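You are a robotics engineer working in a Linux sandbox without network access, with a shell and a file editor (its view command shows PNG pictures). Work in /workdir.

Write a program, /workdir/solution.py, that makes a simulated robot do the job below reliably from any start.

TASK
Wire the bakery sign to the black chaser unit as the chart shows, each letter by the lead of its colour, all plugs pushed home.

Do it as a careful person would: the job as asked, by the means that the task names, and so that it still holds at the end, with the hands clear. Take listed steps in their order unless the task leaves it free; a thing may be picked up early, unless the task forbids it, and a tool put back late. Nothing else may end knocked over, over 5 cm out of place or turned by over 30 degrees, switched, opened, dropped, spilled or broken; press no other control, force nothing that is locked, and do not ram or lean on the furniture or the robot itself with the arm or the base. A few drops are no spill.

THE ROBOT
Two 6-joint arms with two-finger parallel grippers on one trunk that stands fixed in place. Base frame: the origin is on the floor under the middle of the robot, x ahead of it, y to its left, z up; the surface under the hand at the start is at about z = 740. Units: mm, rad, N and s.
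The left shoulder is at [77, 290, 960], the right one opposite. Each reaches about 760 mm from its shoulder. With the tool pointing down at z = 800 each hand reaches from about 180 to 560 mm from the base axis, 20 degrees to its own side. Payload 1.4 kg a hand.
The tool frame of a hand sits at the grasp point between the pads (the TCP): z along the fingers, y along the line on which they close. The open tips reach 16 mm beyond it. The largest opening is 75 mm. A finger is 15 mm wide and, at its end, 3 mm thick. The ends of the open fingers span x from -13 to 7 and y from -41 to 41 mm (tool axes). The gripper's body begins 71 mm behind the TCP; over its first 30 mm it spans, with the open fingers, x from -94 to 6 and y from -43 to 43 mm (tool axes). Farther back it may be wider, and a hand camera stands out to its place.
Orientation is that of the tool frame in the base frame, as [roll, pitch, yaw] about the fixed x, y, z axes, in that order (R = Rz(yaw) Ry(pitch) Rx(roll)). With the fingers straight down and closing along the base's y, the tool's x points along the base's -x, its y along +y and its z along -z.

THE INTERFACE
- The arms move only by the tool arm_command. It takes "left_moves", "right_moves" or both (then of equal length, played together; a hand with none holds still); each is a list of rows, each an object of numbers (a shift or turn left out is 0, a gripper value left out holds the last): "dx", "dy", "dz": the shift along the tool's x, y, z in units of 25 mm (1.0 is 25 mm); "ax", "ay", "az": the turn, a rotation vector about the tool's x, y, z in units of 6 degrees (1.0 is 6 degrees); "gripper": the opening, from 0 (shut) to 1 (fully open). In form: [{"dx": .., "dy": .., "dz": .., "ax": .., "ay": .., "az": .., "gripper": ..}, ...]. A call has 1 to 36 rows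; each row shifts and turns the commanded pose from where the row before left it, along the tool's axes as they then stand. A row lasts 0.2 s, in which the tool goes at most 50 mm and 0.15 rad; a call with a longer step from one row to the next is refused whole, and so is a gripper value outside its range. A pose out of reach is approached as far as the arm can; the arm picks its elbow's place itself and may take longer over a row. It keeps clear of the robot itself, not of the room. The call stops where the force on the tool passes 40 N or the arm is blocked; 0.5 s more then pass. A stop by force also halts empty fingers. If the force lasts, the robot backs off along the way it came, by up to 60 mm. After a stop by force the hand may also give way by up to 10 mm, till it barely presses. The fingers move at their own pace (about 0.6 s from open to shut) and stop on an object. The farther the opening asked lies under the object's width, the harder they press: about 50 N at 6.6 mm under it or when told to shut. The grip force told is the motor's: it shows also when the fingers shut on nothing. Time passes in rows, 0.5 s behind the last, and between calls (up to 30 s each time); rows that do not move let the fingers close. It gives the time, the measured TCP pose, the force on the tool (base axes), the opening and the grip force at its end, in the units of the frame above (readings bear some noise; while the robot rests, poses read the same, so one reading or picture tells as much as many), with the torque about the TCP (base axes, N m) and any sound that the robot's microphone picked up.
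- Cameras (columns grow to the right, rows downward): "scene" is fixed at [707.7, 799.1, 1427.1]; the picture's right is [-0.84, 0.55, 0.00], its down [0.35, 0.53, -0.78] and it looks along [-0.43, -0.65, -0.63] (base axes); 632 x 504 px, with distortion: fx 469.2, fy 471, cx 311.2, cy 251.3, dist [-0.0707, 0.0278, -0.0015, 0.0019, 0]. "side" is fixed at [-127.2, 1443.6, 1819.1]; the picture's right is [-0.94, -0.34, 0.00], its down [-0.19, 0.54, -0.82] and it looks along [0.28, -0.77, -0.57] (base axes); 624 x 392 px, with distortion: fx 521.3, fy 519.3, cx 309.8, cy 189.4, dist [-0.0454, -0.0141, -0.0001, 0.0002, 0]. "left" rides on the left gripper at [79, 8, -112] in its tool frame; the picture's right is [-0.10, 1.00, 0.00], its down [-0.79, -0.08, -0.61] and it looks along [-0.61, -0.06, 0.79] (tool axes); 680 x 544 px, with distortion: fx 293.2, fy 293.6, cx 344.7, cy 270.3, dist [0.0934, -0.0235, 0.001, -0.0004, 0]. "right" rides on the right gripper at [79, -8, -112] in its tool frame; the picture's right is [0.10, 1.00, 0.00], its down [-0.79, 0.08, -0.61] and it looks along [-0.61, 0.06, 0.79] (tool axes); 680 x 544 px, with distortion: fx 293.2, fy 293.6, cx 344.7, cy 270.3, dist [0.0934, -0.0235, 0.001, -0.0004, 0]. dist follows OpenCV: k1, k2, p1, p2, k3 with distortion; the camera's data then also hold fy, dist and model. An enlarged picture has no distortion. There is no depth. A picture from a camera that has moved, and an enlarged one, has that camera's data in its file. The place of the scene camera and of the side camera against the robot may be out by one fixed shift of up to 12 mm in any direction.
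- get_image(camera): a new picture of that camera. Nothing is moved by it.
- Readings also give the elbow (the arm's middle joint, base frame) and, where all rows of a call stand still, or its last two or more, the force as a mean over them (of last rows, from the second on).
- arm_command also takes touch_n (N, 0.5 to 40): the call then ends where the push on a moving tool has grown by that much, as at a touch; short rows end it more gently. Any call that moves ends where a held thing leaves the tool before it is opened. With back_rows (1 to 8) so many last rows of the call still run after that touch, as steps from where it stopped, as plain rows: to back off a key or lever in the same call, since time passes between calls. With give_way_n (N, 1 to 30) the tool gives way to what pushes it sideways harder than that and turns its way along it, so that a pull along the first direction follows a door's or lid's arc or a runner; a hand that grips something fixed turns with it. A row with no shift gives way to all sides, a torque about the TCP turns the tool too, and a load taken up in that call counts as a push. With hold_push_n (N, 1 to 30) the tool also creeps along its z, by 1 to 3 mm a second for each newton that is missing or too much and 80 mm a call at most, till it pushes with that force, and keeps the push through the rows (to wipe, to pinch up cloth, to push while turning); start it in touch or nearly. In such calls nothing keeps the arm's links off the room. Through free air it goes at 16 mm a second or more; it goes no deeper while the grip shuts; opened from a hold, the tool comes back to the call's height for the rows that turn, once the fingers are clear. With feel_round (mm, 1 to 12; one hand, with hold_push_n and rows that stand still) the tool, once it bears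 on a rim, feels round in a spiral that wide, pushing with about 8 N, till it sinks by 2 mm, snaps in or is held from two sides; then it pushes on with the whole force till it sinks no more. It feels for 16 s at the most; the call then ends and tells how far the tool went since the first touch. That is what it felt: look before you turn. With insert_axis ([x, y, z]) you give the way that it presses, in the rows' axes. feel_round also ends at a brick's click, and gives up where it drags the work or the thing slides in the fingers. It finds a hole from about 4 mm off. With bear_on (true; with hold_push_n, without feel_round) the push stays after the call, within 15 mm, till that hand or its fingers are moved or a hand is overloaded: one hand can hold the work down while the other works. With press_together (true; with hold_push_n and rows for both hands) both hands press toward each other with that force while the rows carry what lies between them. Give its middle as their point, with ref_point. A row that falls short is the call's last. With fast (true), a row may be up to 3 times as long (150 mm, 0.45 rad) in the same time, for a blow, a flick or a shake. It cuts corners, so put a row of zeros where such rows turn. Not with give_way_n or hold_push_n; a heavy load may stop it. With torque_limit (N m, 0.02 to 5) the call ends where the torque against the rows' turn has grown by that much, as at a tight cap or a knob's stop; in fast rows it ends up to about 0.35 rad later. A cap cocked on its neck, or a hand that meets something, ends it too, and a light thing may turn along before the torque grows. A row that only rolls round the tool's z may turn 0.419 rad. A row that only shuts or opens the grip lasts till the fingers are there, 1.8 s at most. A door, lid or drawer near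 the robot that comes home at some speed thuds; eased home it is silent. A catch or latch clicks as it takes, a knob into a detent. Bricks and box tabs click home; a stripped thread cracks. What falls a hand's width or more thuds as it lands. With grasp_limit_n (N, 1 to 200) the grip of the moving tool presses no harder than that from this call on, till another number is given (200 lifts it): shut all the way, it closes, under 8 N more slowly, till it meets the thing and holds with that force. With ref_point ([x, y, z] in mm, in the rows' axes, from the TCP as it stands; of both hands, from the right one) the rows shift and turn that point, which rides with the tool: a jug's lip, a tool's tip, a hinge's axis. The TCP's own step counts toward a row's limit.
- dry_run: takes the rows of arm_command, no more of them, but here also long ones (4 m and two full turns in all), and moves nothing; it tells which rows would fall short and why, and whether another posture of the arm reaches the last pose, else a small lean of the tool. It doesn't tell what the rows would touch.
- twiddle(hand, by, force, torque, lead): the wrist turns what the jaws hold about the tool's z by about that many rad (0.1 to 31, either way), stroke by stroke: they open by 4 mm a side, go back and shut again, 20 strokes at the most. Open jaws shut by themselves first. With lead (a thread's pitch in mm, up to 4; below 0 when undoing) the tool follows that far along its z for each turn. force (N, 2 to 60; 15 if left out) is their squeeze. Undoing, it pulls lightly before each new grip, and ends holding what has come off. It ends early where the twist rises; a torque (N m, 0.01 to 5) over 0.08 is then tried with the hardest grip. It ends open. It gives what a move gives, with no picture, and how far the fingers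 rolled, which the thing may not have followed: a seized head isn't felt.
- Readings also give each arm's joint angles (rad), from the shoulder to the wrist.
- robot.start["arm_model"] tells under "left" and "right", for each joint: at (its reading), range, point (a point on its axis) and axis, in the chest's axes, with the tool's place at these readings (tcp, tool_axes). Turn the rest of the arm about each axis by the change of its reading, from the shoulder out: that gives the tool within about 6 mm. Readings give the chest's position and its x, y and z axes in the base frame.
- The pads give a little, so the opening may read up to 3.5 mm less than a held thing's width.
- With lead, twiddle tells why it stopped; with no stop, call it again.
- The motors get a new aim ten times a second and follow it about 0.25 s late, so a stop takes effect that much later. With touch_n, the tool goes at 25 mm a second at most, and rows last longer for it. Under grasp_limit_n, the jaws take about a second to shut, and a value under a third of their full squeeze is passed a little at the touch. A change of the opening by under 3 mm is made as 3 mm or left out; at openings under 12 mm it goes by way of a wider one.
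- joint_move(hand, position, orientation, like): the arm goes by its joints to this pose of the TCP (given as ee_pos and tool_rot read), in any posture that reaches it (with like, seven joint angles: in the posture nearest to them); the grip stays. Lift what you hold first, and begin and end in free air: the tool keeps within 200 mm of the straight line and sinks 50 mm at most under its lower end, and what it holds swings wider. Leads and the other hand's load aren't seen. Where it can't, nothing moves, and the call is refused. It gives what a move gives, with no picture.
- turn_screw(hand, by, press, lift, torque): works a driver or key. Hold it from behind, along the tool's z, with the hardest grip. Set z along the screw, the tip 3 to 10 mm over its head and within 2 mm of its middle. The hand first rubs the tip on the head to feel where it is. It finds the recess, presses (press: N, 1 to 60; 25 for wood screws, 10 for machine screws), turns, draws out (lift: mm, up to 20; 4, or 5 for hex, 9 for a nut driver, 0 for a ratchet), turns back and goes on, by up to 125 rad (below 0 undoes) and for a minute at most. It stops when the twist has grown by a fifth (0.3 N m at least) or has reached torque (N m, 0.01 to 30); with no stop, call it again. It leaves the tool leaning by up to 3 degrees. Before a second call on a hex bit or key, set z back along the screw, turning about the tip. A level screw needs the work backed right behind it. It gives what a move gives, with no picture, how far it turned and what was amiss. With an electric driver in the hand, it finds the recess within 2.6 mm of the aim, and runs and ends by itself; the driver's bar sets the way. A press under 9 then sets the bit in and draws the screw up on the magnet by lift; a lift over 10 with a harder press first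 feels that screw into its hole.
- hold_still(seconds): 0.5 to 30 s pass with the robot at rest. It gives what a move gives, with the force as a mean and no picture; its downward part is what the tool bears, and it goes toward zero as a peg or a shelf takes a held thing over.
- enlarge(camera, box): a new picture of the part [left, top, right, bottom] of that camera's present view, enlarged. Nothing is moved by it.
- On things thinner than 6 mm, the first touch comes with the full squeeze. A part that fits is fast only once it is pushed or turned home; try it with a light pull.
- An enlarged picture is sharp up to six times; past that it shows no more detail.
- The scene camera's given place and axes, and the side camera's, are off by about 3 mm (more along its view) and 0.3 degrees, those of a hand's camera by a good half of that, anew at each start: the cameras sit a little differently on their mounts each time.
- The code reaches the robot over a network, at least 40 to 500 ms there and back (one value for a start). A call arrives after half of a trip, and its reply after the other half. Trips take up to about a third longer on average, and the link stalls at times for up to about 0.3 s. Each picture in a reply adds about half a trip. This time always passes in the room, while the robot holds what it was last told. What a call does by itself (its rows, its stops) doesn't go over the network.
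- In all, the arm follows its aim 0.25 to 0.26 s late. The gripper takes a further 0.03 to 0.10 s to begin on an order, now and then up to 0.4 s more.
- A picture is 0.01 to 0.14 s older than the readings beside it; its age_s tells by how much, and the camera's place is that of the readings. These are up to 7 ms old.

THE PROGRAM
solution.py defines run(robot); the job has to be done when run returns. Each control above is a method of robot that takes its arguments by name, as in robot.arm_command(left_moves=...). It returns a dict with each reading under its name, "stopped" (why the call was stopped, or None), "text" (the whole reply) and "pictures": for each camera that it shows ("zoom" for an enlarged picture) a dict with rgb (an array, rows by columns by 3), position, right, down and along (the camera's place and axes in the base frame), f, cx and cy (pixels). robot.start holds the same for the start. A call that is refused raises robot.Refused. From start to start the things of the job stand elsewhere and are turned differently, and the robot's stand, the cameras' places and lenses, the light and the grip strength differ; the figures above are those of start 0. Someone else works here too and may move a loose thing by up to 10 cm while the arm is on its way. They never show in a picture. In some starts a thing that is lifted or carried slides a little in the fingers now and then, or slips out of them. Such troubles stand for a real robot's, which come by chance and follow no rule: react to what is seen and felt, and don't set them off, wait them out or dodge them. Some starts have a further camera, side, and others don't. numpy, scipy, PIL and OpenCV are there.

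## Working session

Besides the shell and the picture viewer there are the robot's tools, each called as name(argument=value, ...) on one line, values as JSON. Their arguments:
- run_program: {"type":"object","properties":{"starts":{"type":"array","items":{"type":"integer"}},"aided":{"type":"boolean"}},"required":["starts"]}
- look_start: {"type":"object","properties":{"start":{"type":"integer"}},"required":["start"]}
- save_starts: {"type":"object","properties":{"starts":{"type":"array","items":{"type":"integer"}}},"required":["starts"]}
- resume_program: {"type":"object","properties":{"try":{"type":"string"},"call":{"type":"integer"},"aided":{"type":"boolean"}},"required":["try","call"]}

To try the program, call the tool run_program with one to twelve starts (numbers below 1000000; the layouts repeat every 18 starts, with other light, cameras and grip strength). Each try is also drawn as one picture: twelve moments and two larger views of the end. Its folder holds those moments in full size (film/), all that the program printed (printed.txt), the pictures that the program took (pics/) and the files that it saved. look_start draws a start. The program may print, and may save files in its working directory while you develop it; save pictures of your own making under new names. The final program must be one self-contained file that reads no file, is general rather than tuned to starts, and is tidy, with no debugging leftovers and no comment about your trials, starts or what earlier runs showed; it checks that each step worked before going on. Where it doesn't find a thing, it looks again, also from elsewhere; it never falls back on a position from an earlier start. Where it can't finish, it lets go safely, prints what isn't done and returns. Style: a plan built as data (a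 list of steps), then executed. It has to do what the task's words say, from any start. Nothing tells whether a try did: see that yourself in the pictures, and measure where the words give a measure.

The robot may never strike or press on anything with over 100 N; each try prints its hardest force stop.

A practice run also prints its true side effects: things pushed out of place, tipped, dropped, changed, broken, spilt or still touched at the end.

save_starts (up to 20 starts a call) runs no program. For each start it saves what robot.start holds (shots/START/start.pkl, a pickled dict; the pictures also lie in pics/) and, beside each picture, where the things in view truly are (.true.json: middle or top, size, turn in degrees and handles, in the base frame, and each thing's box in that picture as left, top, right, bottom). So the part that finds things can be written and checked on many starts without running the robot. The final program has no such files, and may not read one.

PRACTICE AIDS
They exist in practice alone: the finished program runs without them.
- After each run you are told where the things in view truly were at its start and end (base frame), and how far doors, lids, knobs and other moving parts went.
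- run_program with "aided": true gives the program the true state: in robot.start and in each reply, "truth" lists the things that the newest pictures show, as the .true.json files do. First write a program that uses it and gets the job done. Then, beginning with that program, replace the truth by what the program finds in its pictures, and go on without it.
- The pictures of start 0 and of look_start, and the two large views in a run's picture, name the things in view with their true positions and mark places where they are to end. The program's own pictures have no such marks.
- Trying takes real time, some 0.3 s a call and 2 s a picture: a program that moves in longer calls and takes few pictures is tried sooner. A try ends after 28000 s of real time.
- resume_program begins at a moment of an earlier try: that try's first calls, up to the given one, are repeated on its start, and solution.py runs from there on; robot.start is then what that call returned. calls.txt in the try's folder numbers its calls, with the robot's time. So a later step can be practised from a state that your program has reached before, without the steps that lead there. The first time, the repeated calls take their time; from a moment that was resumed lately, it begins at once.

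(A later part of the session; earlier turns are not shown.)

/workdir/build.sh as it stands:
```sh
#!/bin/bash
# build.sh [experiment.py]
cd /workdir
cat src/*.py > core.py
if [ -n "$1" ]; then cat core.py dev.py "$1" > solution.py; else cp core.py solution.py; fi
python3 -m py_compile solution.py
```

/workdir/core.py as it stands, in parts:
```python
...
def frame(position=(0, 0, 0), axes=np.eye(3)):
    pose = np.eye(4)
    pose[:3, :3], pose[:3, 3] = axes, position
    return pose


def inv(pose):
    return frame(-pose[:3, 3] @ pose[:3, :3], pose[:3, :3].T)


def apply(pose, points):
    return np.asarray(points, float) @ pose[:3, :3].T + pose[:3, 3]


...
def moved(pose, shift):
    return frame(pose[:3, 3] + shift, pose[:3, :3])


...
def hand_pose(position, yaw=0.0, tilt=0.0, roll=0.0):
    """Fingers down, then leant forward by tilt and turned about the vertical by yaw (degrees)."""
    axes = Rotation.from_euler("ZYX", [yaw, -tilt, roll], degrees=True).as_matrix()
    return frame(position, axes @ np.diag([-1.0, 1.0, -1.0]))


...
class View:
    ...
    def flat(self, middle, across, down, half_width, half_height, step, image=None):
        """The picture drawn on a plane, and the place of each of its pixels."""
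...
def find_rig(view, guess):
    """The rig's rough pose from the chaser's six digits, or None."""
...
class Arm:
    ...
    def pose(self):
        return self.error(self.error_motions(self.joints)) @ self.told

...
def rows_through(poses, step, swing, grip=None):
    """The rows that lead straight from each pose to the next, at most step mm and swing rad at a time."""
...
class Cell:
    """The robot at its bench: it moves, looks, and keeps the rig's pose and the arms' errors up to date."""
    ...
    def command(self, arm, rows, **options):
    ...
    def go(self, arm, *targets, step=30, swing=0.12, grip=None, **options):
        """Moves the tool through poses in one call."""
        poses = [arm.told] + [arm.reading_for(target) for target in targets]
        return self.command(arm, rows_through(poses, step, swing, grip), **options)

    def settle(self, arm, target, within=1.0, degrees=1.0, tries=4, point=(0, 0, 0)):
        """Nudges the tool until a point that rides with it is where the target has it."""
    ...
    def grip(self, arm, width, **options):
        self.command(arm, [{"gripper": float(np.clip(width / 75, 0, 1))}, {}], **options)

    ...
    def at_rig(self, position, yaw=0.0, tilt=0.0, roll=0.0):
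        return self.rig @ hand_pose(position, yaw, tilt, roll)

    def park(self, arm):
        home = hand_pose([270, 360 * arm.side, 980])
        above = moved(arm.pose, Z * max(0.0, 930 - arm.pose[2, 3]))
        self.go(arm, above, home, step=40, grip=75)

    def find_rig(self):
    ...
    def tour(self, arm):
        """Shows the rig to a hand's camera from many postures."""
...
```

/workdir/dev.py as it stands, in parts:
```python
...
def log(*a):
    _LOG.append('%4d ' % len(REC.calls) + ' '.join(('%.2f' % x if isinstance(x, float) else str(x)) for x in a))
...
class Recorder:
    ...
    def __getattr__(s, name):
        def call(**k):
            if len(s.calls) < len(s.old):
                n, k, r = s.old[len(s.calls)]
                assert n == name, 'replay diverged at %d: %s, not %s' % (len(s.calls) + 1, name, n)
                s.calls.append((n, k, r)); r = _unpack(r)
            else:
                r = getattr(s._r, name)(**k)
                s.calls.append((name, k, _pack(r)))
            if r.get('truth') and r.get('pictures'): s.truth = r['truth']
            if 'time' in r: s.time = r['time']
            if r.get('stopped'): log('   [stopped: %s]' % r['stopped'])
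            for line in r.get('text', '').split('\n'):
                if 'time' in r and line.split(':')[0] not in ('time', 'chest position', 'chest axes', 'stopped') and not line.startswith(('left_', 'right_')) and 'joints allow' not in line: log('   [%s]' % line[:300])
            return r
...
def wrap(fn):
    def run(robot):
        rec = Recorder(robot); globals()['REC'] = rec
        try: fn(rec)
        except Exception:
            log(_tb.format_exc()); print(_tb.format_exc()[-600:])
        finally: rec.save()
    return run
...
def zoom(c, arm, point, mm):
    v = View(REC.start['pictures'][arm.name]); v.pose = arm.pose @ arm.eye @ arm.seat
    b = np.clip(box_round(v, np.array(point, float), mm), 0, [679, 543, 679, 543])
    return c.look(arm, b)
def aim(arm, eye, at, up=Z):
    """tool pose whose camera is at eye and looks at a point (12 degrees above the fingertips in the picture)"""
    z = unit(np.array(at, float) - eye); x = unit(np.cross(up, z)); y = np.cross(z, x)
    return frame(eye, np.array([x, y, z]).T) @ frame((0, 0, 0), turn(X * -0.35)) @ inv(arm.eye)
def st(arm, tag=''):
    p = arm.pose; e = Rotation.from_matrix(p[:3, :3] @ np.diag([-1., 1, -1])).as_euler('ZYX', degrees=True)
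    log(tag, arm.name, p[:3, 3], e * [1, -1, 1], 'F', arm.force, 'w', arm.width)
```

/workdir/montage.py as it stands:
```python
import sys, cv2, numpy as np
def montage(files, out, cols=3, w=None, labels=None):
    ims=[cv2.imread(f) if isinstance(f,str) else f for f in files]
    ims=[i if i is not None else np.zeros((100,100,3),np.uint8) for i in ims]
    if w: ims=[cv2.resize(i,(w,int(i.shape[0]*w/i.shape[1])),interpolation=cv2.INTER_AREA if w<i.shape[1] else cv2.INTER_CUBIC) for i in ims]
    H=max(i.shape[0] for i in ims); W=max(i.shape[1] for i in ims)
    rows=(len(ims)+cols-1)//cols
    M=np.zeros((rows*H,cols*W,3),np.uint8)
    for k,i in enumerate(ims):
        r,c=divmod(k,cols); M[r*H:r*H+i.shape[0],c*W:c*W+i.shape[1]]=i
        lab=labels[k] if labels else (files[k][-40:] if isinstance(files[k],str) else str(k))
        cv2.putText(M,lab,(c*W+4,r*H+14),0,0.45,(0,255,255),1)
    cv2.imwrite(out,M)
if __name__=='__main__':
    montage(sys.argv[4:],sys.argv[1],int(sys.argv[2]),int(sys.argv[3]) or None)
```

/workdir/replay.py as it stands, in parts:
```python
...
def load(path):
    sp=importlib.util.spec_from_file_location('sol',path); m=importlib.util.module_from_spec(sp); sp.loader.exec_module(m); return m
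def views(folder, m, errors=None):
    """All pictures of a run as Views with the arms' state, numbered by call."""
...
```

View /workdir/v/m.png

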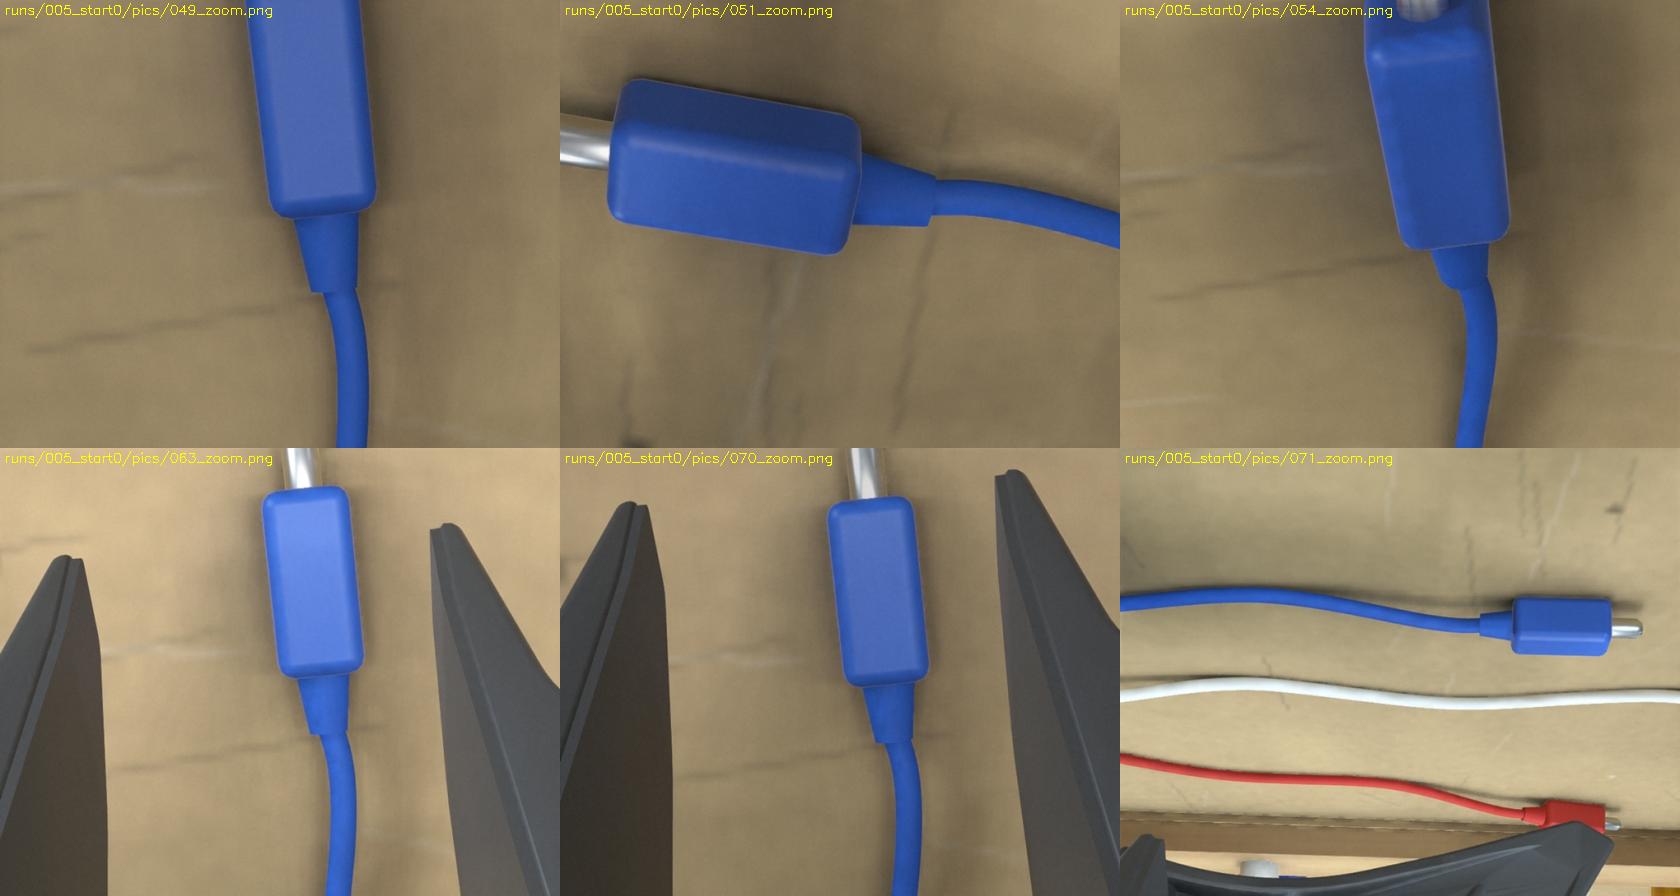

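```bash
cd /workdir && ls runs/005_start0/film; python3 montage.py v/m2.png 2 760 runs/005_start0/film/*07* runs/005_start0/film/*08* runs/005_start0/pics/083_scene.png runs/005_start0/pics/079_right.png 2>&1 | tail -1
```

```text
00_0s.png
01_11s.png
02_17s.png
03_29s.png
04_35s.png
05_49s.png
06_55s.png
07_67s.png
08_73s.png
09_82s.png
10_87s.png
11_88s.png
```

View /workdir/v/m2.png

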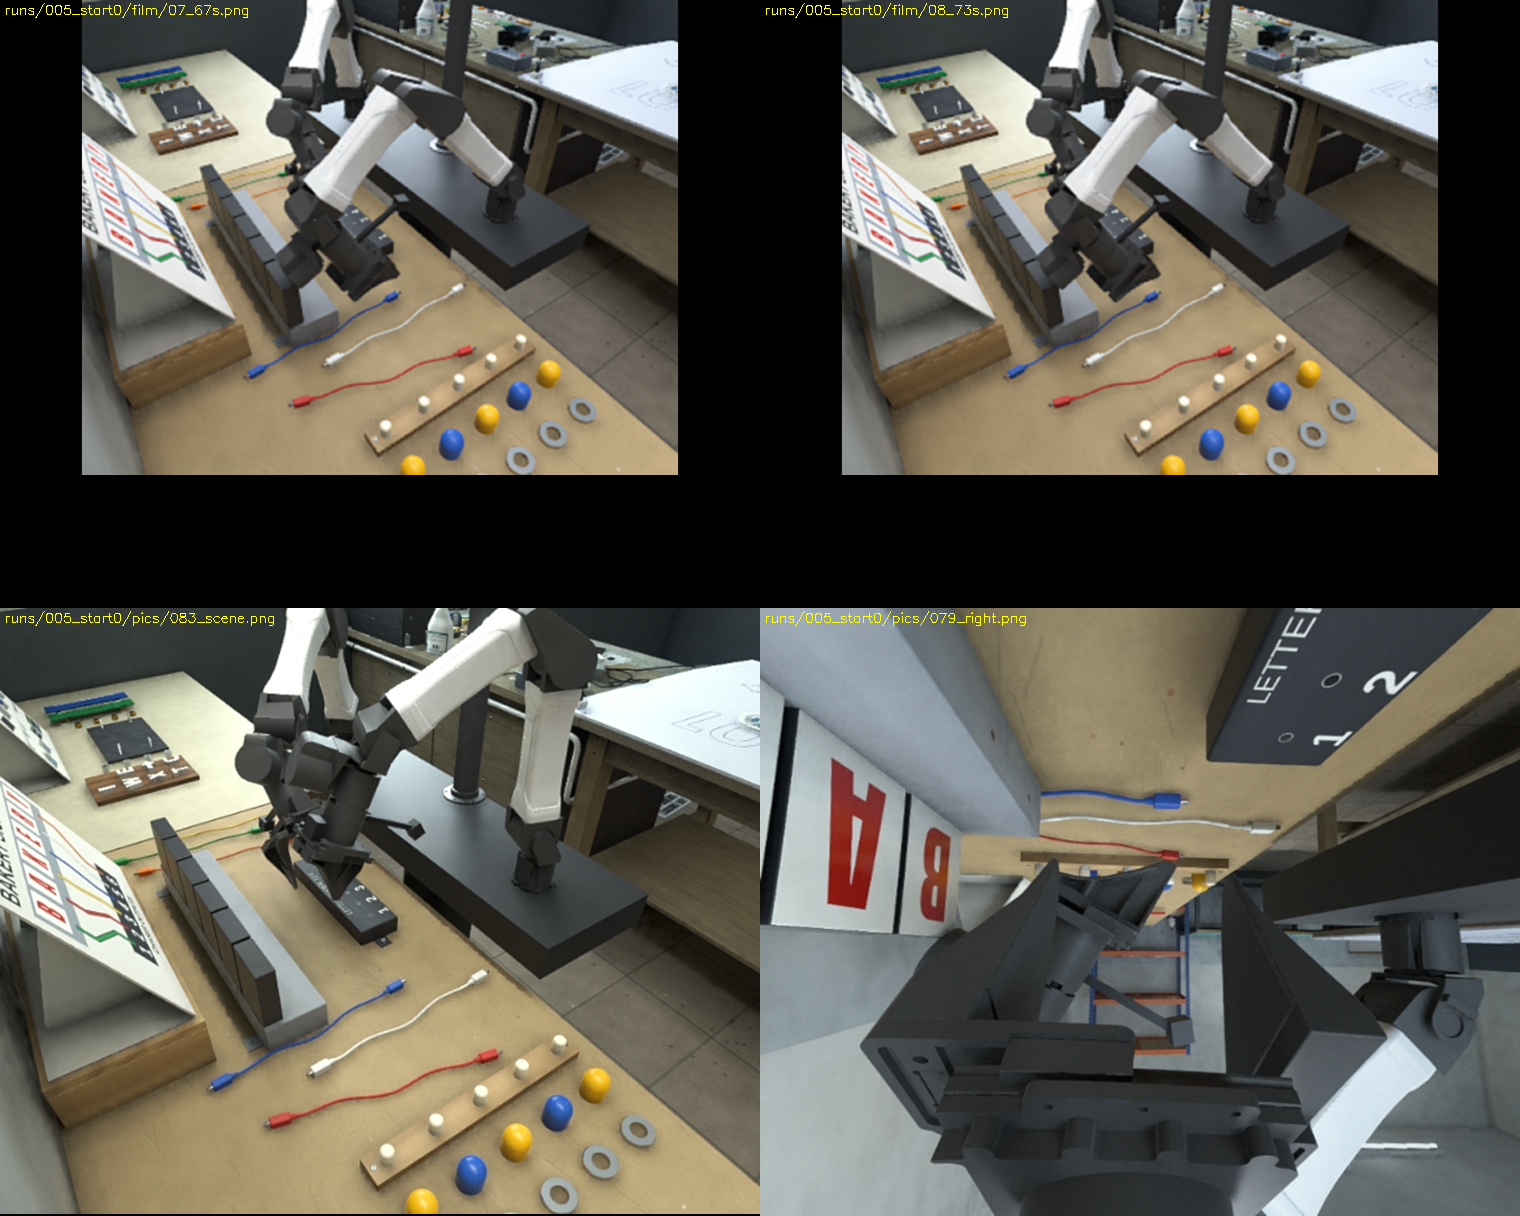

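```bash
cd /workdir && sed -i "s/not in ('time', 'chest position', 'chest axes', 'stopped') and not line.startswith(('left_', 'right_'))/not in ('time', 'chest position', 'chest axes', 'stopped') and not line.startswith(('left_', 'right_', 'hardest press', 'stops so far', 'stopped in'))/" dev.py && cat > e3.py <<'EOF'
RESUME = ('004_start0', 38)
def main(robot):
    c = Cell(robot)
    for a in c.arms.values(): c.park(a)
    first = c.find_rig()
    for a in [first] + [a for a in c.arms.values() if a is not first]:
        c.tour(a); c.park(a)
    L, R = c.arms['left'], c.arms['right']
    P = np.array([330, 286, 746.5])
    hold = np.array([-3, 0, 10.5])
    G = hand_pose(P, 3, 0) @ frame(-hold)
    c.go(L, moved(G, Z * 50), grip=32); c.settle(L, moved(G, Z * 12)); st(L); zoom(c, L, P, 35)
    c.go(L, moved(G, -Z * 10), step=4, touch_n=5); st(L, 'touch'); zoom(c, L, P, 35)
    c.settle(L, G); st(L, 'at grasp')
    c.grip(L, 0, grasp_limit_n=8); st(L, 'shut'); zoom(c, L, P, 35)
    c.go(L, moved(G, Z * 80), step=15); st(L, 'lifted'); zoom(c, L, L.pose[:3, 3], 45)
    def at(x, z, t): return c.at_rig([x, 112, z], 0, t) @ frame(-hold)
    c.go(L, hand_pose([300, 250, 900], 0, 20), at(75, 50, 45), step=20); st(L); zoom(c, L, L.pose[:3, 3], 45)
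    robot.get_image(camera='scene')
    c.go(R, aim(R, apply(c.rig, [75, -70, 90]), apply(c.rig, [55, 112, 0]))); st(R)
    c.go(L, at(66, 0, 45), step=15); c.settle(L, at(64, 0, 45)); st(L, 'before wall'); zoom(c, R, apply(c.rig, [50, 112, 0]), 45)
    for x, z, t in ((55, 2, 40), (52, 5, 25), (50, 8, 10), (49, 8, 5)):
        c.go(L, at(x, z, t), step=3, swing=0.08); st(L, 'pivot'); log(apply(inv(c.rig) @ L.pose, hold)); zoom(c, R, apply(c.rig, [50, 112, 0]), 45)
    c.grip(L, 0, grasp_limit_n=200)
    c.go(L, at(60, 12, 5), at(60, 60, 15), step=10); st(L, 'free'); zoom(c, R, L.pose[:3, 3], 60); zoom(c, L, apply(L.pose, [0, 0, 18]), 35)
    robot.get_image(camera='scene')
run = wrap(main)
EOF
./build.sh e3.py
```

```text
(no output)
```

resume_program(try="004_start0", call=38, aided=true)

```text
start 0: the program ran to its end; ended at 80 s after 38 calls; force stops 0; side effects: bakery blue a is still touched; picture: runs/006_start0/film.png
truly, at the start (base frame, mm): green jumper lead middle [465.0, -312.0, 743.0]; green barrel plug middle [313.0, -290.0, 746.0], turned -98.0 degrees; green barrel plug middle [616.0, -333.0, 746.0], turned -98.0 degrees; red jumper lead middle [444.0, 435.0, 743.0]; red barrel plug middle [296.0, 472.0, 746.0], turned -104.0 degrees; red barrel plug middle [593.0, 399.0, 746.0], turned -104.0 degrees; yellow jumper lead middle [346.0, -350.0, 743.0]; yellow barrel plug middle [193.0, -341.0, 746.0], turned -93.0 degrees; yellow barrel plug middle [499.0, -359.0, 746.0], turned -93.0 degrees; blue jumper lead middle [483.0, 293.0, 743.0]; blue barrel plug middle [330.0, 286.0, 746.0], turned -87.0 degrees; blue barrel plug middle [636.0, 302.0, 746.0], turned -87.0 degrees; white jumper lead middle [355.0,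 350.0, 743.0]; white barrel plug middle [202.0, 345.0, 746.0], turned -88.0 degrees; white barrel plug middle [508.0, 356.0, 746.0], turned -88.0 degrees; orange jumper lead middle [431.0, -240.0, 743.0]
truly, at the end (base frame, mm): green jumper lead middle [465.0, -312.0, 743.0]; green barrel plug middle [313.0, -290.0, 746.0], turned -98.0 degrees; green barrel plug middle [616.0, -333.0, 746.0], turned -98.0 degrees; red jumper lead middle [444.0, 435.0, 743.0]; red barrel plug middle [296.0, 472.0, 746.0], turned -104.0 degrees; red barrel plug middle [593.0, 399.0, 746.0], turned -104.0 degrees; yellow jumper lead middle [346.0, -350.0, 743.0]; yellow barrel plug middle [499.0, -359.0, 746.0], turned -93.0 degrees; blue jumper lead middle [453.0, 223.0, 813.0]; blue barrel plug middle [345.0, 149.0, 793.0], turned -91.0 degrees; blue barrel plug middle [548.0, 321.0, 756.0], turned -35.0 degrees; white jumper lead middle [355.0, 350.0, 743.0]; white barrel plug middle [202.0, 345.0, 746.0], turned -88.0 degrees; white barrel plug middle [508.0, 356.0, 746.0], turned -88.0 degrees; orange jumper lead middle [431.0, -240.0, 743.0]; orange barrel plug middle [280.0, -213.0, 746.0], turned -100.0 degrees
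```

```bash
cd /workdir && tail -n +1 runs/006_start0/log.txt; P=runs/006_start0/pics; ls $P/*.png | wc -l; python3 montage.py v/m.png 4 420 $P/*.png
```

```text
  43  left [326.3 286.3 768. ] [ 3.2 -0.   0.2] F [-0.2  0.6  0.4] w 31.70
  45    [stopped: stopped in row 4 (left hand): the force on the tool changed by as much as was asked; the commanded pose now lies on the row's line, as far along as the tool got]
  45 touch left [324.3 286.5 760. ] [ 3.  -0.8  0.3] F [ 0.3  0.  -2.5] w 31.70
  49 at grasp left [327.2 286.6 756.9] [3.  0.3 0.1] F [-3.  -0.2  0.9] w 31.70
  50 shut left [326.5 286.6 756.7] [2.8 0.3 0.1] F [0.  0.4 0.4] w 12.20
  52 lifted left [321.  287.6 830. ] [ 2.9 -1.1  0.3] F [ 0.6  0.2 -3.6] w 12.20
  54  left [342.2 156.5 839.6] [ 1.2 45.7 -0.2] F [1.1 1.7 2.9] w 12.20
  57  right [332.6 102.2 845.8] [87.8 44.9  6.2] F [-5.1 -7.2  1.1] w 74.90
  58    [left hand out of reach, approached as far as the arm can: row 3 (row 3: the arm would meet the other arm; short by 13.0 mm and 0.0 rad)]
  59    [left hand out of reach, approached as far as the arm can: row 1 (row 1: the arm would meet the other arm; short by 8.0 mm and 0.0 rad)]
  60    [left hand out of reach, approached as far as the arm can: row 1 (row 1: the arm would meet the other arm; short by 8.0 mm and 0.0 rad)]
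  61    [left hand out of reach, approached as far as the arm can: row 1 (row 1: the arm would meet the other arm; short by 8.0 mm and 0.0 rad)]
  62    [left hand out of reach, approached as far as the arm can: row 1 (row 1: the arm would meet the other arm; short by 7.0 mm and 0.0 rad)]
  62 before wall left [335.4 156.5 809.3] [ 0.6 45.8  0.4] F [-0.9  1.   2.8] w 12.20
  64    [left hand out of reach, approached as far as the arm can: row 4 (row 4: the arm would meet the other arm; short by 3.0 mm and 0.017 rad)]
  64 pivot left [335.3 156.5 809.2] [ 0.6 45.8  0.4] F [-0.4  0.5  2.7] w 12.20
  64 [ 74.5 110.3  28.3]
  66    [left hand out of reach, approached as far as the arm can: row 2 (row 2: the arm would meet the other arm; short by 3.0 mm and 0.035 rad)]
  66 pivot left [335.3 156.5 809.2] [ 0.6 45.8  0.4] F [ 0.1 -0.1  2.7] w 12.20
  66 [ 74.5 110.3  28.3]
  68    [left hand out of reach, approached as far as the arm can: row 2 (row 2: the arm would meet the other arm; short by 3.0 mm and 0.07 rad)]
  68 pivot left [334.4 155.3 807.8] [ 0.7 45.1 -0.3] F [-0.1  0.9  1.2] w 12.20
  68 [ 73.4 109.   26.8]
  70    [left hand out of reach, approached as far as the arm can: row 1 (row 1: the arm would meet the other arm; short by 3.0 mm and 0.07 rad)]
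  70 pivot left [334.4 155.3 807.8] [ 0.7 45.1 -0.3] F [-1.2  0.9  1.2] w 12.20
  70 [ 73.4 109.   26.8]
  73    [left hand out of reach, approached as far as the arm can: row 1 (row 1: the arm would meet the other arm; short by 3.0 mm and 0.122 rad)]
  73 free left [334.3 155.1 807.8] [ 0.7 45.2 -0.5] F [-1.1  1.3 -0.3] w 11.90
14
```

View /workdir/v/m.png

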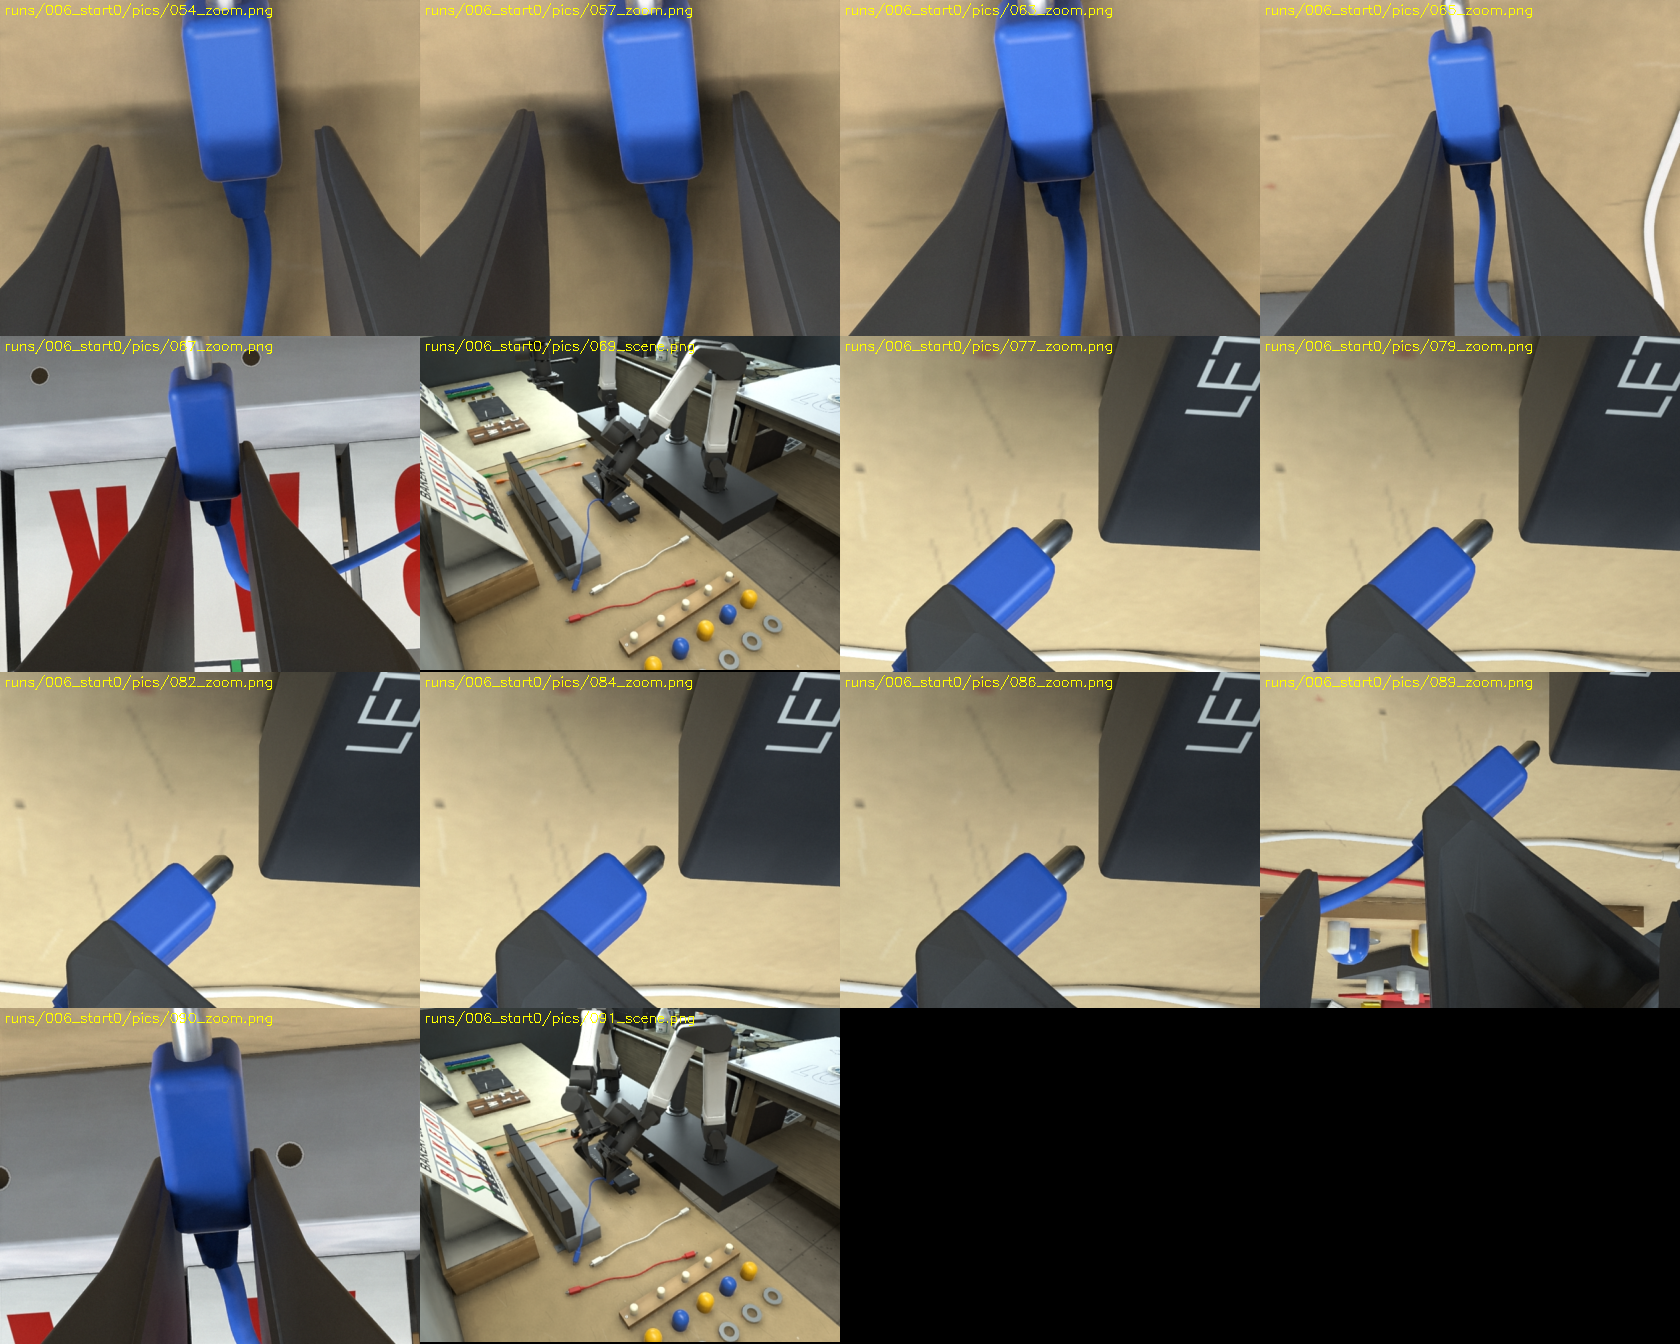

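```bash
cd /workdir && cat > a1.py <<'EOF'
import pickle, numpy as np, cv2, replay, montage
m=replay.load('core.py'); cal=pickle.load(open('runs/004_start0/cal.pkl','rb')); print(type(cal), cal if not isinstance(cal,dict) else cal.keys())
rig,errors=(cal['rig'],cal['errors']) if isinstance(cal,dict) else cal
ims=[];labs=[]
for folder,ids in (('runs/005_start0',(40,42,44,57,58)),('runs/006_start0',(44,46,51))):
    V=replay.views(folder,m,errors)
    for i in ids:
        v=V[i]; h=np.radians(3); a=np.array([np.cos(h),np.sin(h),0]); b=np.array([np.sin(h),-np.cos(h),0])
        im,pl=v.flat(np.array([330,286,746.5]),a,b,40,15,0.1)
        im=np.ascontiguousarray(im[...,::-1]).astype(np.uint8)
        for x in range(0,801,50): cv2.line(im,(x,0),(x,12 if x!=400 else 300),(0,255,255),1)
        cv2.line(im,(0,150),(800,150),(0,255,255),1)
        ims.append(im); labs.append('%s %d cam %s'%(folder,i,np.round(v.pose[:3,3]-[330,286,746.5])))
montage.montage(ims,'v/m.png',2,None,labs)
EOF
python3 a1.py
```

```text
<class 'dict'> dict_keys(['rig', 'errors'])
```

View /workdir/v/m.png

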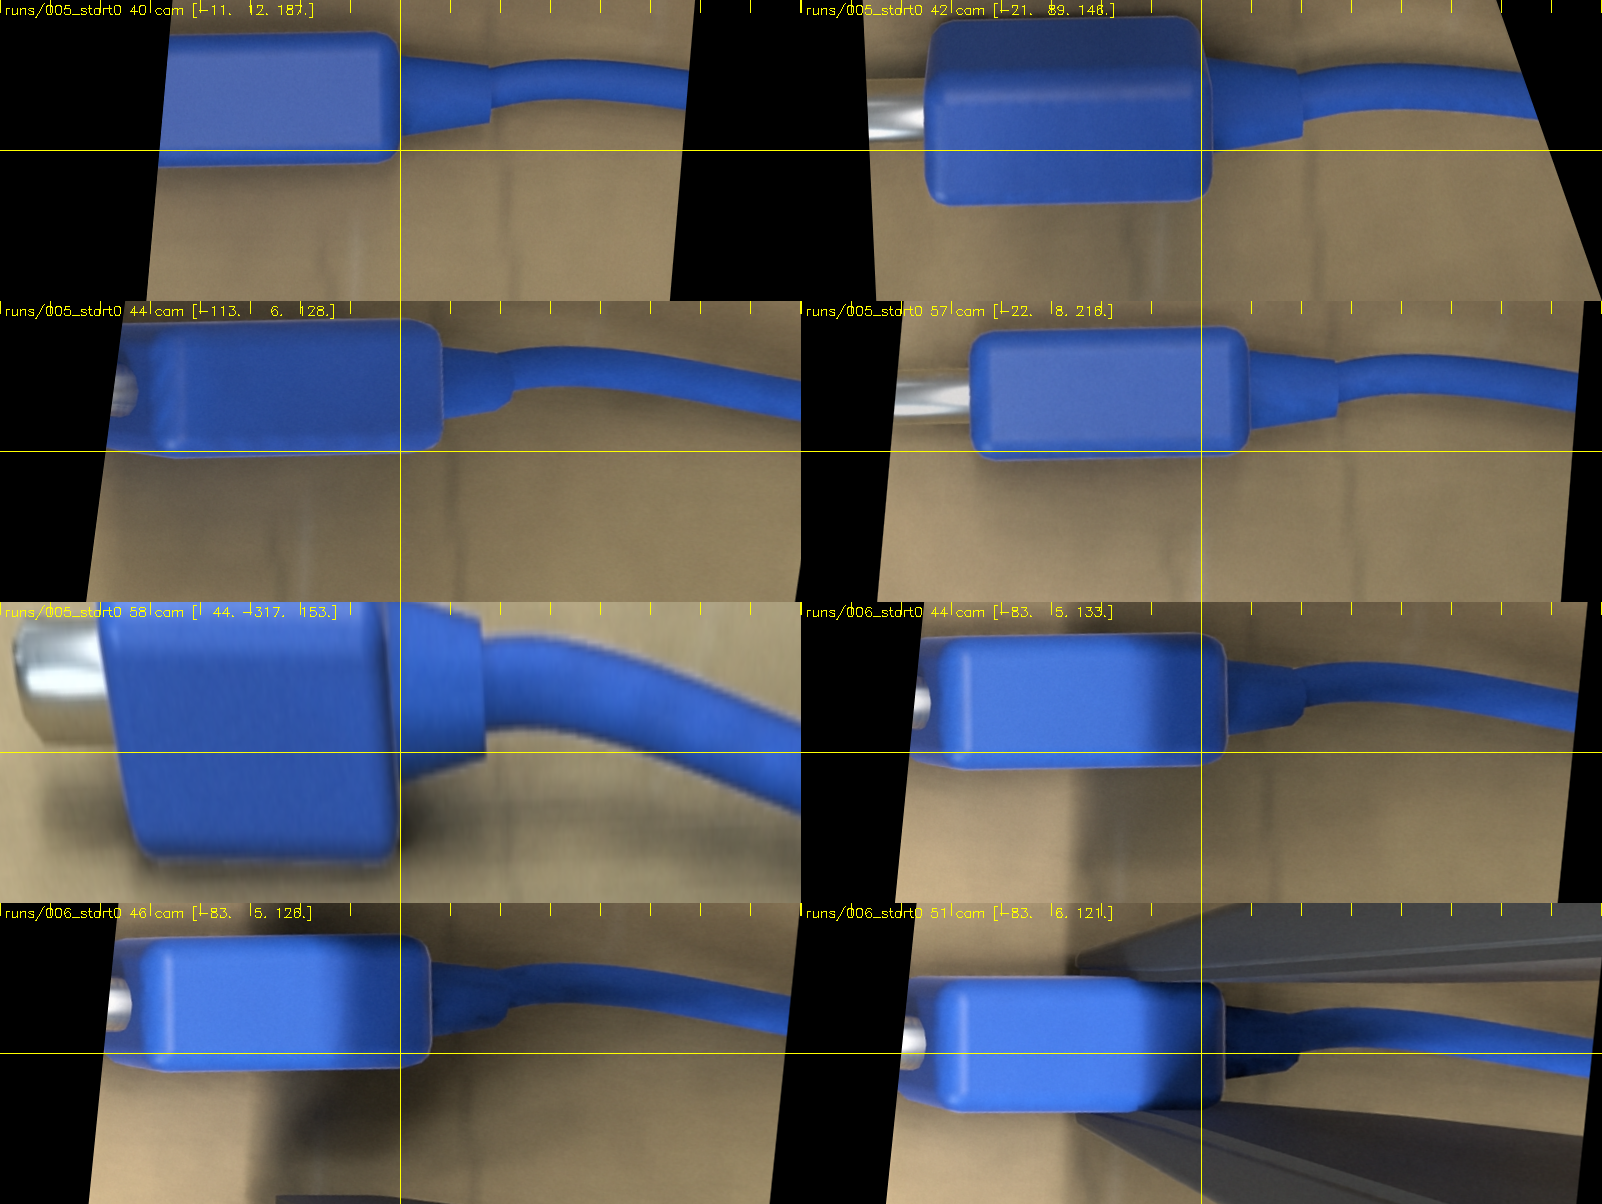

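```bash
cd /workdir && sed -i "s/^RESUME.*/RESUME = ('006_start0', 56)/; s/\[75, -70, 90\]/[75, -170, 100]/; s/((55, 2, 40), (52, 5, 25), (50, 8, 10), (49, 8, 5))/((63, 8, 40), (58, 14, 25), (55, 17, 10), (53, 17, 5))/; s/at(66, 0, 45), step=15); c.settle(L, at(64, 0, 45))/at(76, 6, 45), step=15); c.settle(L, at(72, 6, 45))/; s/at(60, 12, 5), at(60, 60, 15)/at(64, 20, 5), at(64, 70, 15)/" e3.py && ./build.sh e3.py; sed -n 54,58p runs/006_start0/calls.txt
```

```text
54 64.9 s arm_command
55 65.0 s enlarge
56 65.1 s get_image
57 69.1 s arm_command
58 70.3 s arm_command
```

resume_program(try="006_start0", call=56, aided=true)

```text
start 0: the program ran to its end; ended at 85 s after 20 calls; force stops 0; side effects: bakery blue a is still touched; picture: runs/007_start0/film.png
truly, at the start (base frame, mm): green jumper lead middle [465.0, -312.0, 743.0]; green barrel plug middle [313.0, -290.0, 746.0], turned -98.0 degrees; green barrel plug middle [616.0, -333.0, 746.0], turned -98.0 degrees; red jumper lead middle [444.0, 435.0, 743.0]; red barrel plug middle [296.0, 472.0, 746.0], turned -104.0 degrees; red barrel plug middle [593.0, 399.0, 746.0], turned -104.0 degrees; yellow jumper lead middle [346.0, -350.0, 743.0]; yellow barrel plug middle [193.0, -341.0, 746.0], turned -93.0 degrees; yellow barrel plug middle [499.0, -359.0, 746.0], turned -93.0 degrees; blue jumper lead middle [483.0, 293.0, 743.0]; blue barrel plug middle [330.0, 286.0, 746.0], turned -87.0 degrees; blue barrel plug middle [636.0, 302.0, 746.0], turned -87.0 degrees; white jumper lead middle [355.0, 350.0, 743.0]; white barrel plug middle [202.0, 345.0, 746.0], turned -88.0 degrees; white barrel plug middle [508.0, 356.0, 746.0], turned -88.0 degrees; orange jumper lead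 middle [431.0, -240.0, 743.0]
truly, at the end (base frame, mm): green jumper lead middle [465.0, -312.0, 743.0]; green barrel plug middle [313.0, -290.0, 746.0], turned -98.0 degrees; green barrel plug middle [616.0, -333.0, 746.0], turned -98.0 degrees; red jumper lead middle [444.0, 435.0, 743.0]; red barrel plug middle [296.0, 472.0, 746.0], turned -104.0 degrees; red barrel plug middle [593.0, 399.0, 746.0], turned -104.0 degrees; yellow jumper lead middle [346.0, -350.0, 743.0]; yellow barrel plug middle [499.0, -359.0, 746.0], turned -93.0 degrees; blue jumper lead middle [450.0, 226.0, 821.0]; blue barrel plug middle [333.0, 155.0, 838.0], turned -90.0 degrees; blue barrel plug middle [532.0, 334.0, 756.0], turned -28.0 degrees; white jumper lead middle [355.0, 350.0, 743.0]; white barrel plug middle [202.0, 345.0, 746.0], turned -88.0 degrees; white barrel plug middle [508.0, 356.0, 746.0], turned -88.0 degrees; orange jumper lead middle [431.0, -240.0, 743.0]; orange barrel plug middle [280.0, -213.0, 746.0], turned -100.0 degrees
```

```bash
cd /workdir && tail -n 16 runs/007_start0/log.txt; P=runs/007_start0/pics; python3 montage.py v/m.png 4 420 $(ls $P/*.png | tail -8)
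```

```text
  45 touch left [324.3 286.5 760. ] [ 3.  -0.8  0.3] F [ 0.3  0.  -2.5] w 31.70
  49 at grasp left [327.2 286.6 756.9] [3.  0.3 0.1] F [-3.  -0.2  0.9] w 31.70
  50 shut left [326.5 286.6 756.7] [2.8 0.3 0.1] F [0.  0.4 0.4] w 12.20
  52 lifted left [321.  287.6 830. ] [ 2.9 -1.1  0.3] F [ 0.6  0.2 -3.6] w 12.20
  54  left [342.2 156.5 839.6] [ 1.2 45.7 -0.2] F [1.1 1.7 2.9] w 12.20
  57  right [337.    6.6 871.3] [84.6 51.7  7.9] F [-4.5 -2.8  1.3] w 74.90
  62 before wall left [333.4 158.3 786.8] [ 1.  45.1  0.2] F [ 3.6 -1.8 -3.4] w 12.20
  64 pivot left [329.3 158.8 793.2] [ 1.2 41.9  0. ] F [ 1.9 -0.8 -3.7] w 12.20
  64 [ 68.1 112.8  11.7]
  66 pivot left [331.6 156.5 804. ] [ 1.6 27.5 -0.6] F [ 0.2 -0.6  1.3] w 12.20
  66 [ 68.6 110.4  20.4]
  68 pivot left [306.  161.3 797. ] [0.5 6.7 0.9] F [-3.9  2.4  1. ] w 12.20
  68 [ 39.8 115.8  11.2]
  70 pivot left [318.4 158.7 803. ] [1.2 5.1 0.2] F [-4.7  1.  -0.2] w 12.20
  70 [ 51.9 112.9  17.1]
  73 free left [330.1 160.6 851.8] [ 0.5 13.9  0. ] F [ 2.6  0.2 -1.9] w 11.90
```

View /workdir/v/m.png

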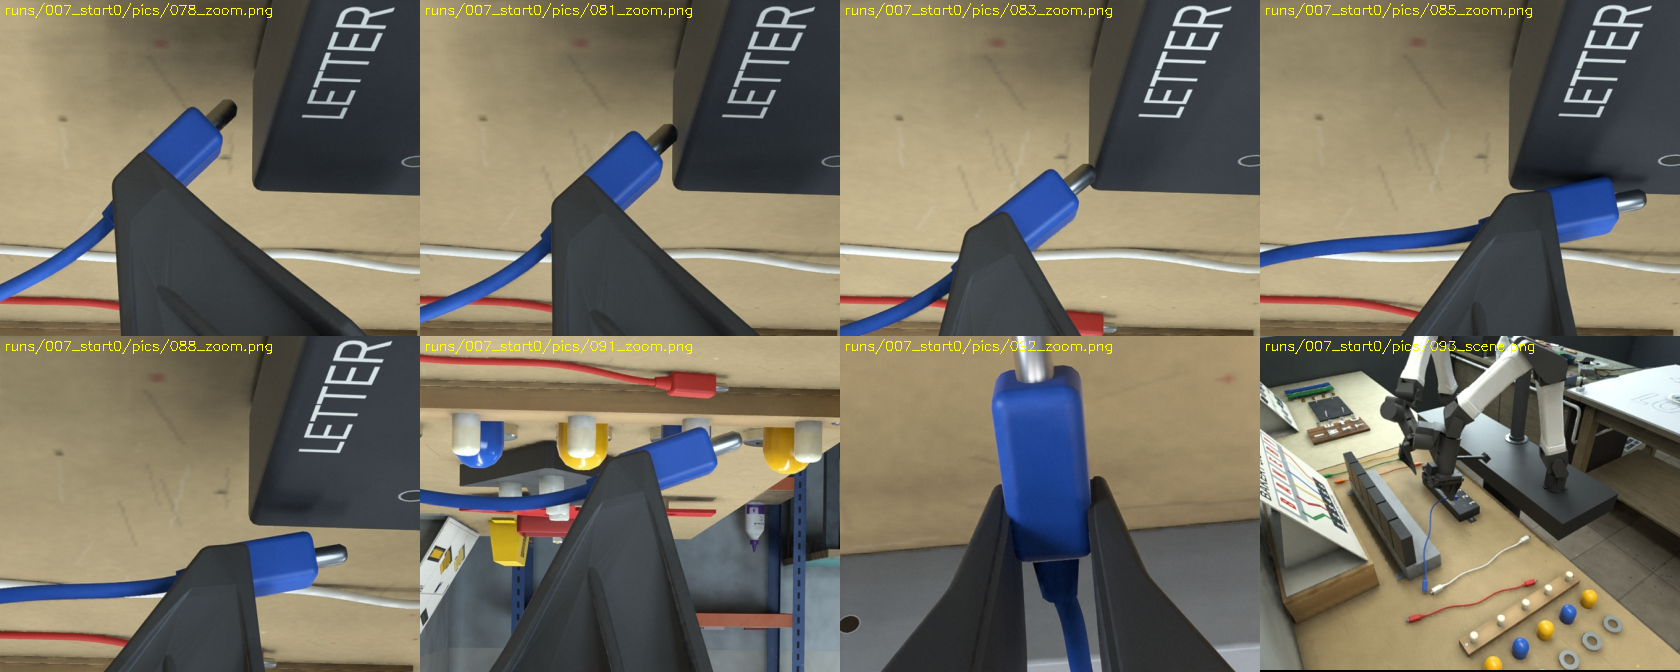

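```bash
cd /workdir && python3 - <<'EOF'
import pickle
d=pickle.load(open('runs/007_start0/rec.pkl','rb'))
print(d['calls'][65][2]['text']); print([k for k in d['calls'][65][2]])
EOF
cat > e4.py <<'EOF'
RESUME = ('007_start0', 57)
def main(robot):
    c = Cell(robot)
    for a in c.arms.values(): c.park(a)
    first = c.find_rig()
    for a in [first] + [a for a in c.arms.values() if a is not first]:
        c.tour(a); c.park(a)
    L, R = c.arms['left'], c.arms['right']
    P = np.array([330, 286, 746.5])
    hold = np.array([-3, 0, 10.5])
    G = hand_pose(P, 3, 0) @ frame(-hold)
    c.go(L, moved(G, Z * 50), grip=32); c.settle(L, moved(G, Z * 12)); st(L); zoom(c, L, P, 35)
    c.go(L, moved(G, -Z * 10), step=4, touch_n=5); st(L, 'touch'); zoom(c, L, P, 35)
    c.settle(L, G); st(L, 'at grasp')
    c.grip(L, 0, grasp_limit_n=8); st(L, 'shut'); zoom(c, L, P, 35)
    c.go(L, moved(G, Z * 80), step=15); st(L, 'lifted'); zoom(c, L, L.pose[:3, 3], 45)
    def at(x, z, t): return c.at_rig([x, 112, z], 0, t) @ frame(-hold)
    c.go(L, hand_pose([300, 250, 900], 0, 20), at(75, 50, 45), step=20); st(L); zoom(c, L, L.pose[:3, 3], 45)
    robot.get_image(camera='scene')
    c.go(R, aim(R, apply(c.rig, [75, -170, 100]), apply(c.rig, [55, 112, 0]))); st(R)
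    def where(tag): st(L, tag); log(apply(inv(c.rig) @ L.pose, hold), REC.calls[-1][2]['left_grasp_force']); zoom(c, R, apply(c.rig, [50, 112, 0]), 45)
    c.go(L, at(78, 0, 45), step=15); c.settle(L, at(72, 0, 45), within=2); c.grip(L, 0, grasp_limit_n=2); where('before wall')
    path = [at(72, 0, 45), at(55, 4, 42), at(52, 6, 25), at(51, 7, 10)]
    for a, b in zip(path, path[1:]):
        c.command(L, rows_through([a, b], 3, 0.06)); where('pivot')
    c.grip(L, 0, grasp_limit_n=200); where('hard')
    c.go(L, at(62, 12, 12), at(64, 70, 25), step=10); st(L, 'free'); zoom(c, R, L.pose[:3, 3], 60); zoom(c, L, apply(L.pose, [0, 0, 22]), 35)
    robot.get_image(camera='scene')
run = wrap(main)
EOF
./build.sh e4.py
```

```text
time: 77.8
left_ee_pos: [341.8, 142.6, 810.2]
left_tool_rot: [-3.061, 0.529, -3.058]
left_ft_force: [0.2, -0.6, 1.3]
left_moment: [0.06, -0.13, 0.0]
left_grip_width: 12.2
left_grasp_force: 10.3
left_joint angles: [0.56, 0.173, 0.0, 2.424, 0.061, 1.81, 0.564]
left_elbow: [116.0, 265.2, 1219.9]
right_ee_pos: [347.2, 4.2, 871.2]
right_tool_rot: [3.06, 0.89, -1.648]
right_ft_force: [-2.7, -2.1, 0.3]
right_moment: [-0.11, 0.02, -0.05]
right_grip_width: 74.9
right_grasp_force: 0.0
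right_joint angles: [0.604, 0.325, 0.0, 2.07, 0.152, 0.859, -0.702]
right_elbow: [146.0, -240.9, 1209.9]
left joints allow a turn about the tool's z of: [1.222, -1.396]
chest position: [-0.0, -0.0, 960.1]
chest axes: [[1.0, 0.0, 0.0], [0.0, 1.0, 0.0], [0.0, 0.0, 1.0]]
['stopped', 'text', 'time', 'left_ee_pos', 'left_tool_rot', 'left_ft_force', 'left_moment', 'left_grip_width', 'left_grasp_force', 'left_joint angles', 'left_elbow', 'right_ee_pos', 'right_tool_rot', 'right_ft_force', 'right_moment', 'right_grip_width', 'right_grasp_force', 'right_joint angles', 'right_elbow', "left joints allow a turn about the tool's z of", 'chest position', 'chest axes', 'truth', 'pictures']
```

resume_program(try="007_start0", call=57, aided=true)

```text
start 0: the program ran to its end; ended at 87 s after 19 calls; force stops 0; side effects: bakery blue a is still touched; picture: runs/008_start0/film.png
truly, at the start (base frame, mm): green jumper lead middle [465.0, -312.0, 743.0]; green barrel plug middle [313.0, -290.0, 746.0], turned -98.0 degrees; green barrel plug middle [616.0, -333.0, 746.0], turned -98.0 degrees; red jumper lead middle [444.0, 435.0, 743.0]; red barrel plug middle [296.0, 472.0, 746.0], turned -104.0 degrees; red barrel plug middle [593.0, 399.0, 746.0], turned -104.0 degrees; yellow jumper lead middle [346.0, -350.0, 743.0]; yellow barrel plug middle [193.0, -341.0, 746.0], turned -93.0 degrees; yellow barrel plug middle [499.0, -359.0, 746.0], turned -93.0 degrees; blue jumper lead middle [483.0, 293.0, 743.0]; blue barrel plug middle [330.0, 286.0, 746.0], turned -87.0 degrees; blue barrel plug middle [636.0, 302.0, 746.0], turned -87.0 degrees; white jumper lead middle [355.0, 350.0, 743.0]; white barrel plug middle [202.0, 345.0, 746.0],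 turned -88.0 degrees; white barrel plug middle [508.0, 356.0, 746.0], turned -88.0 degrees; orange jumper lead middle [431.0, -240.0, 743.0]
truly, at the end (base frame, mm): green jumper lead middle [465.0, -312.0, 743.0]; green barrel plug middle [616.0, -333.0, 746.0], turned -98.0 degrees; red jumper lead middle [444.0, 435.0, 743.0]; red barrel plug middle [296.0, 472.0, 746.0], turned -104.0 degrees; red barrel plug middle [593.0, 399.0, 746.0], turned -104.0 degrees; yellow jumper lead middle [346.0, -350.0, 743.0]; yellow barrel plug middle [193.0, -341.0, 746.0], turned -93.0 degrees; blue jumper lead middle [428.0, 225.0, 838.0]; blue barrel plug middle [333.0, 156.0, 828.0], turned -91.0 degrees; blue barrel plug middle [513.0, 318.0, 757.0], turned -28.0 degrees; white jumper lead middle [355.0, 350.0, 743.0]; white barrel plug middle [202.0, 345.0, 746.0], turned -88.0 degrees; white barrel plug middle [508.0, 356.0, 746.0], turned -88.0 degrees; orange jumper lead middle [431.0, -240.0, 743.0]; orange barrel plug middle [280.0, -213.0, 746.0], turned -100.0 degrees; orange barrel plug middle [582.0, -266.0, 746.0], turned -100.0 degrees
```

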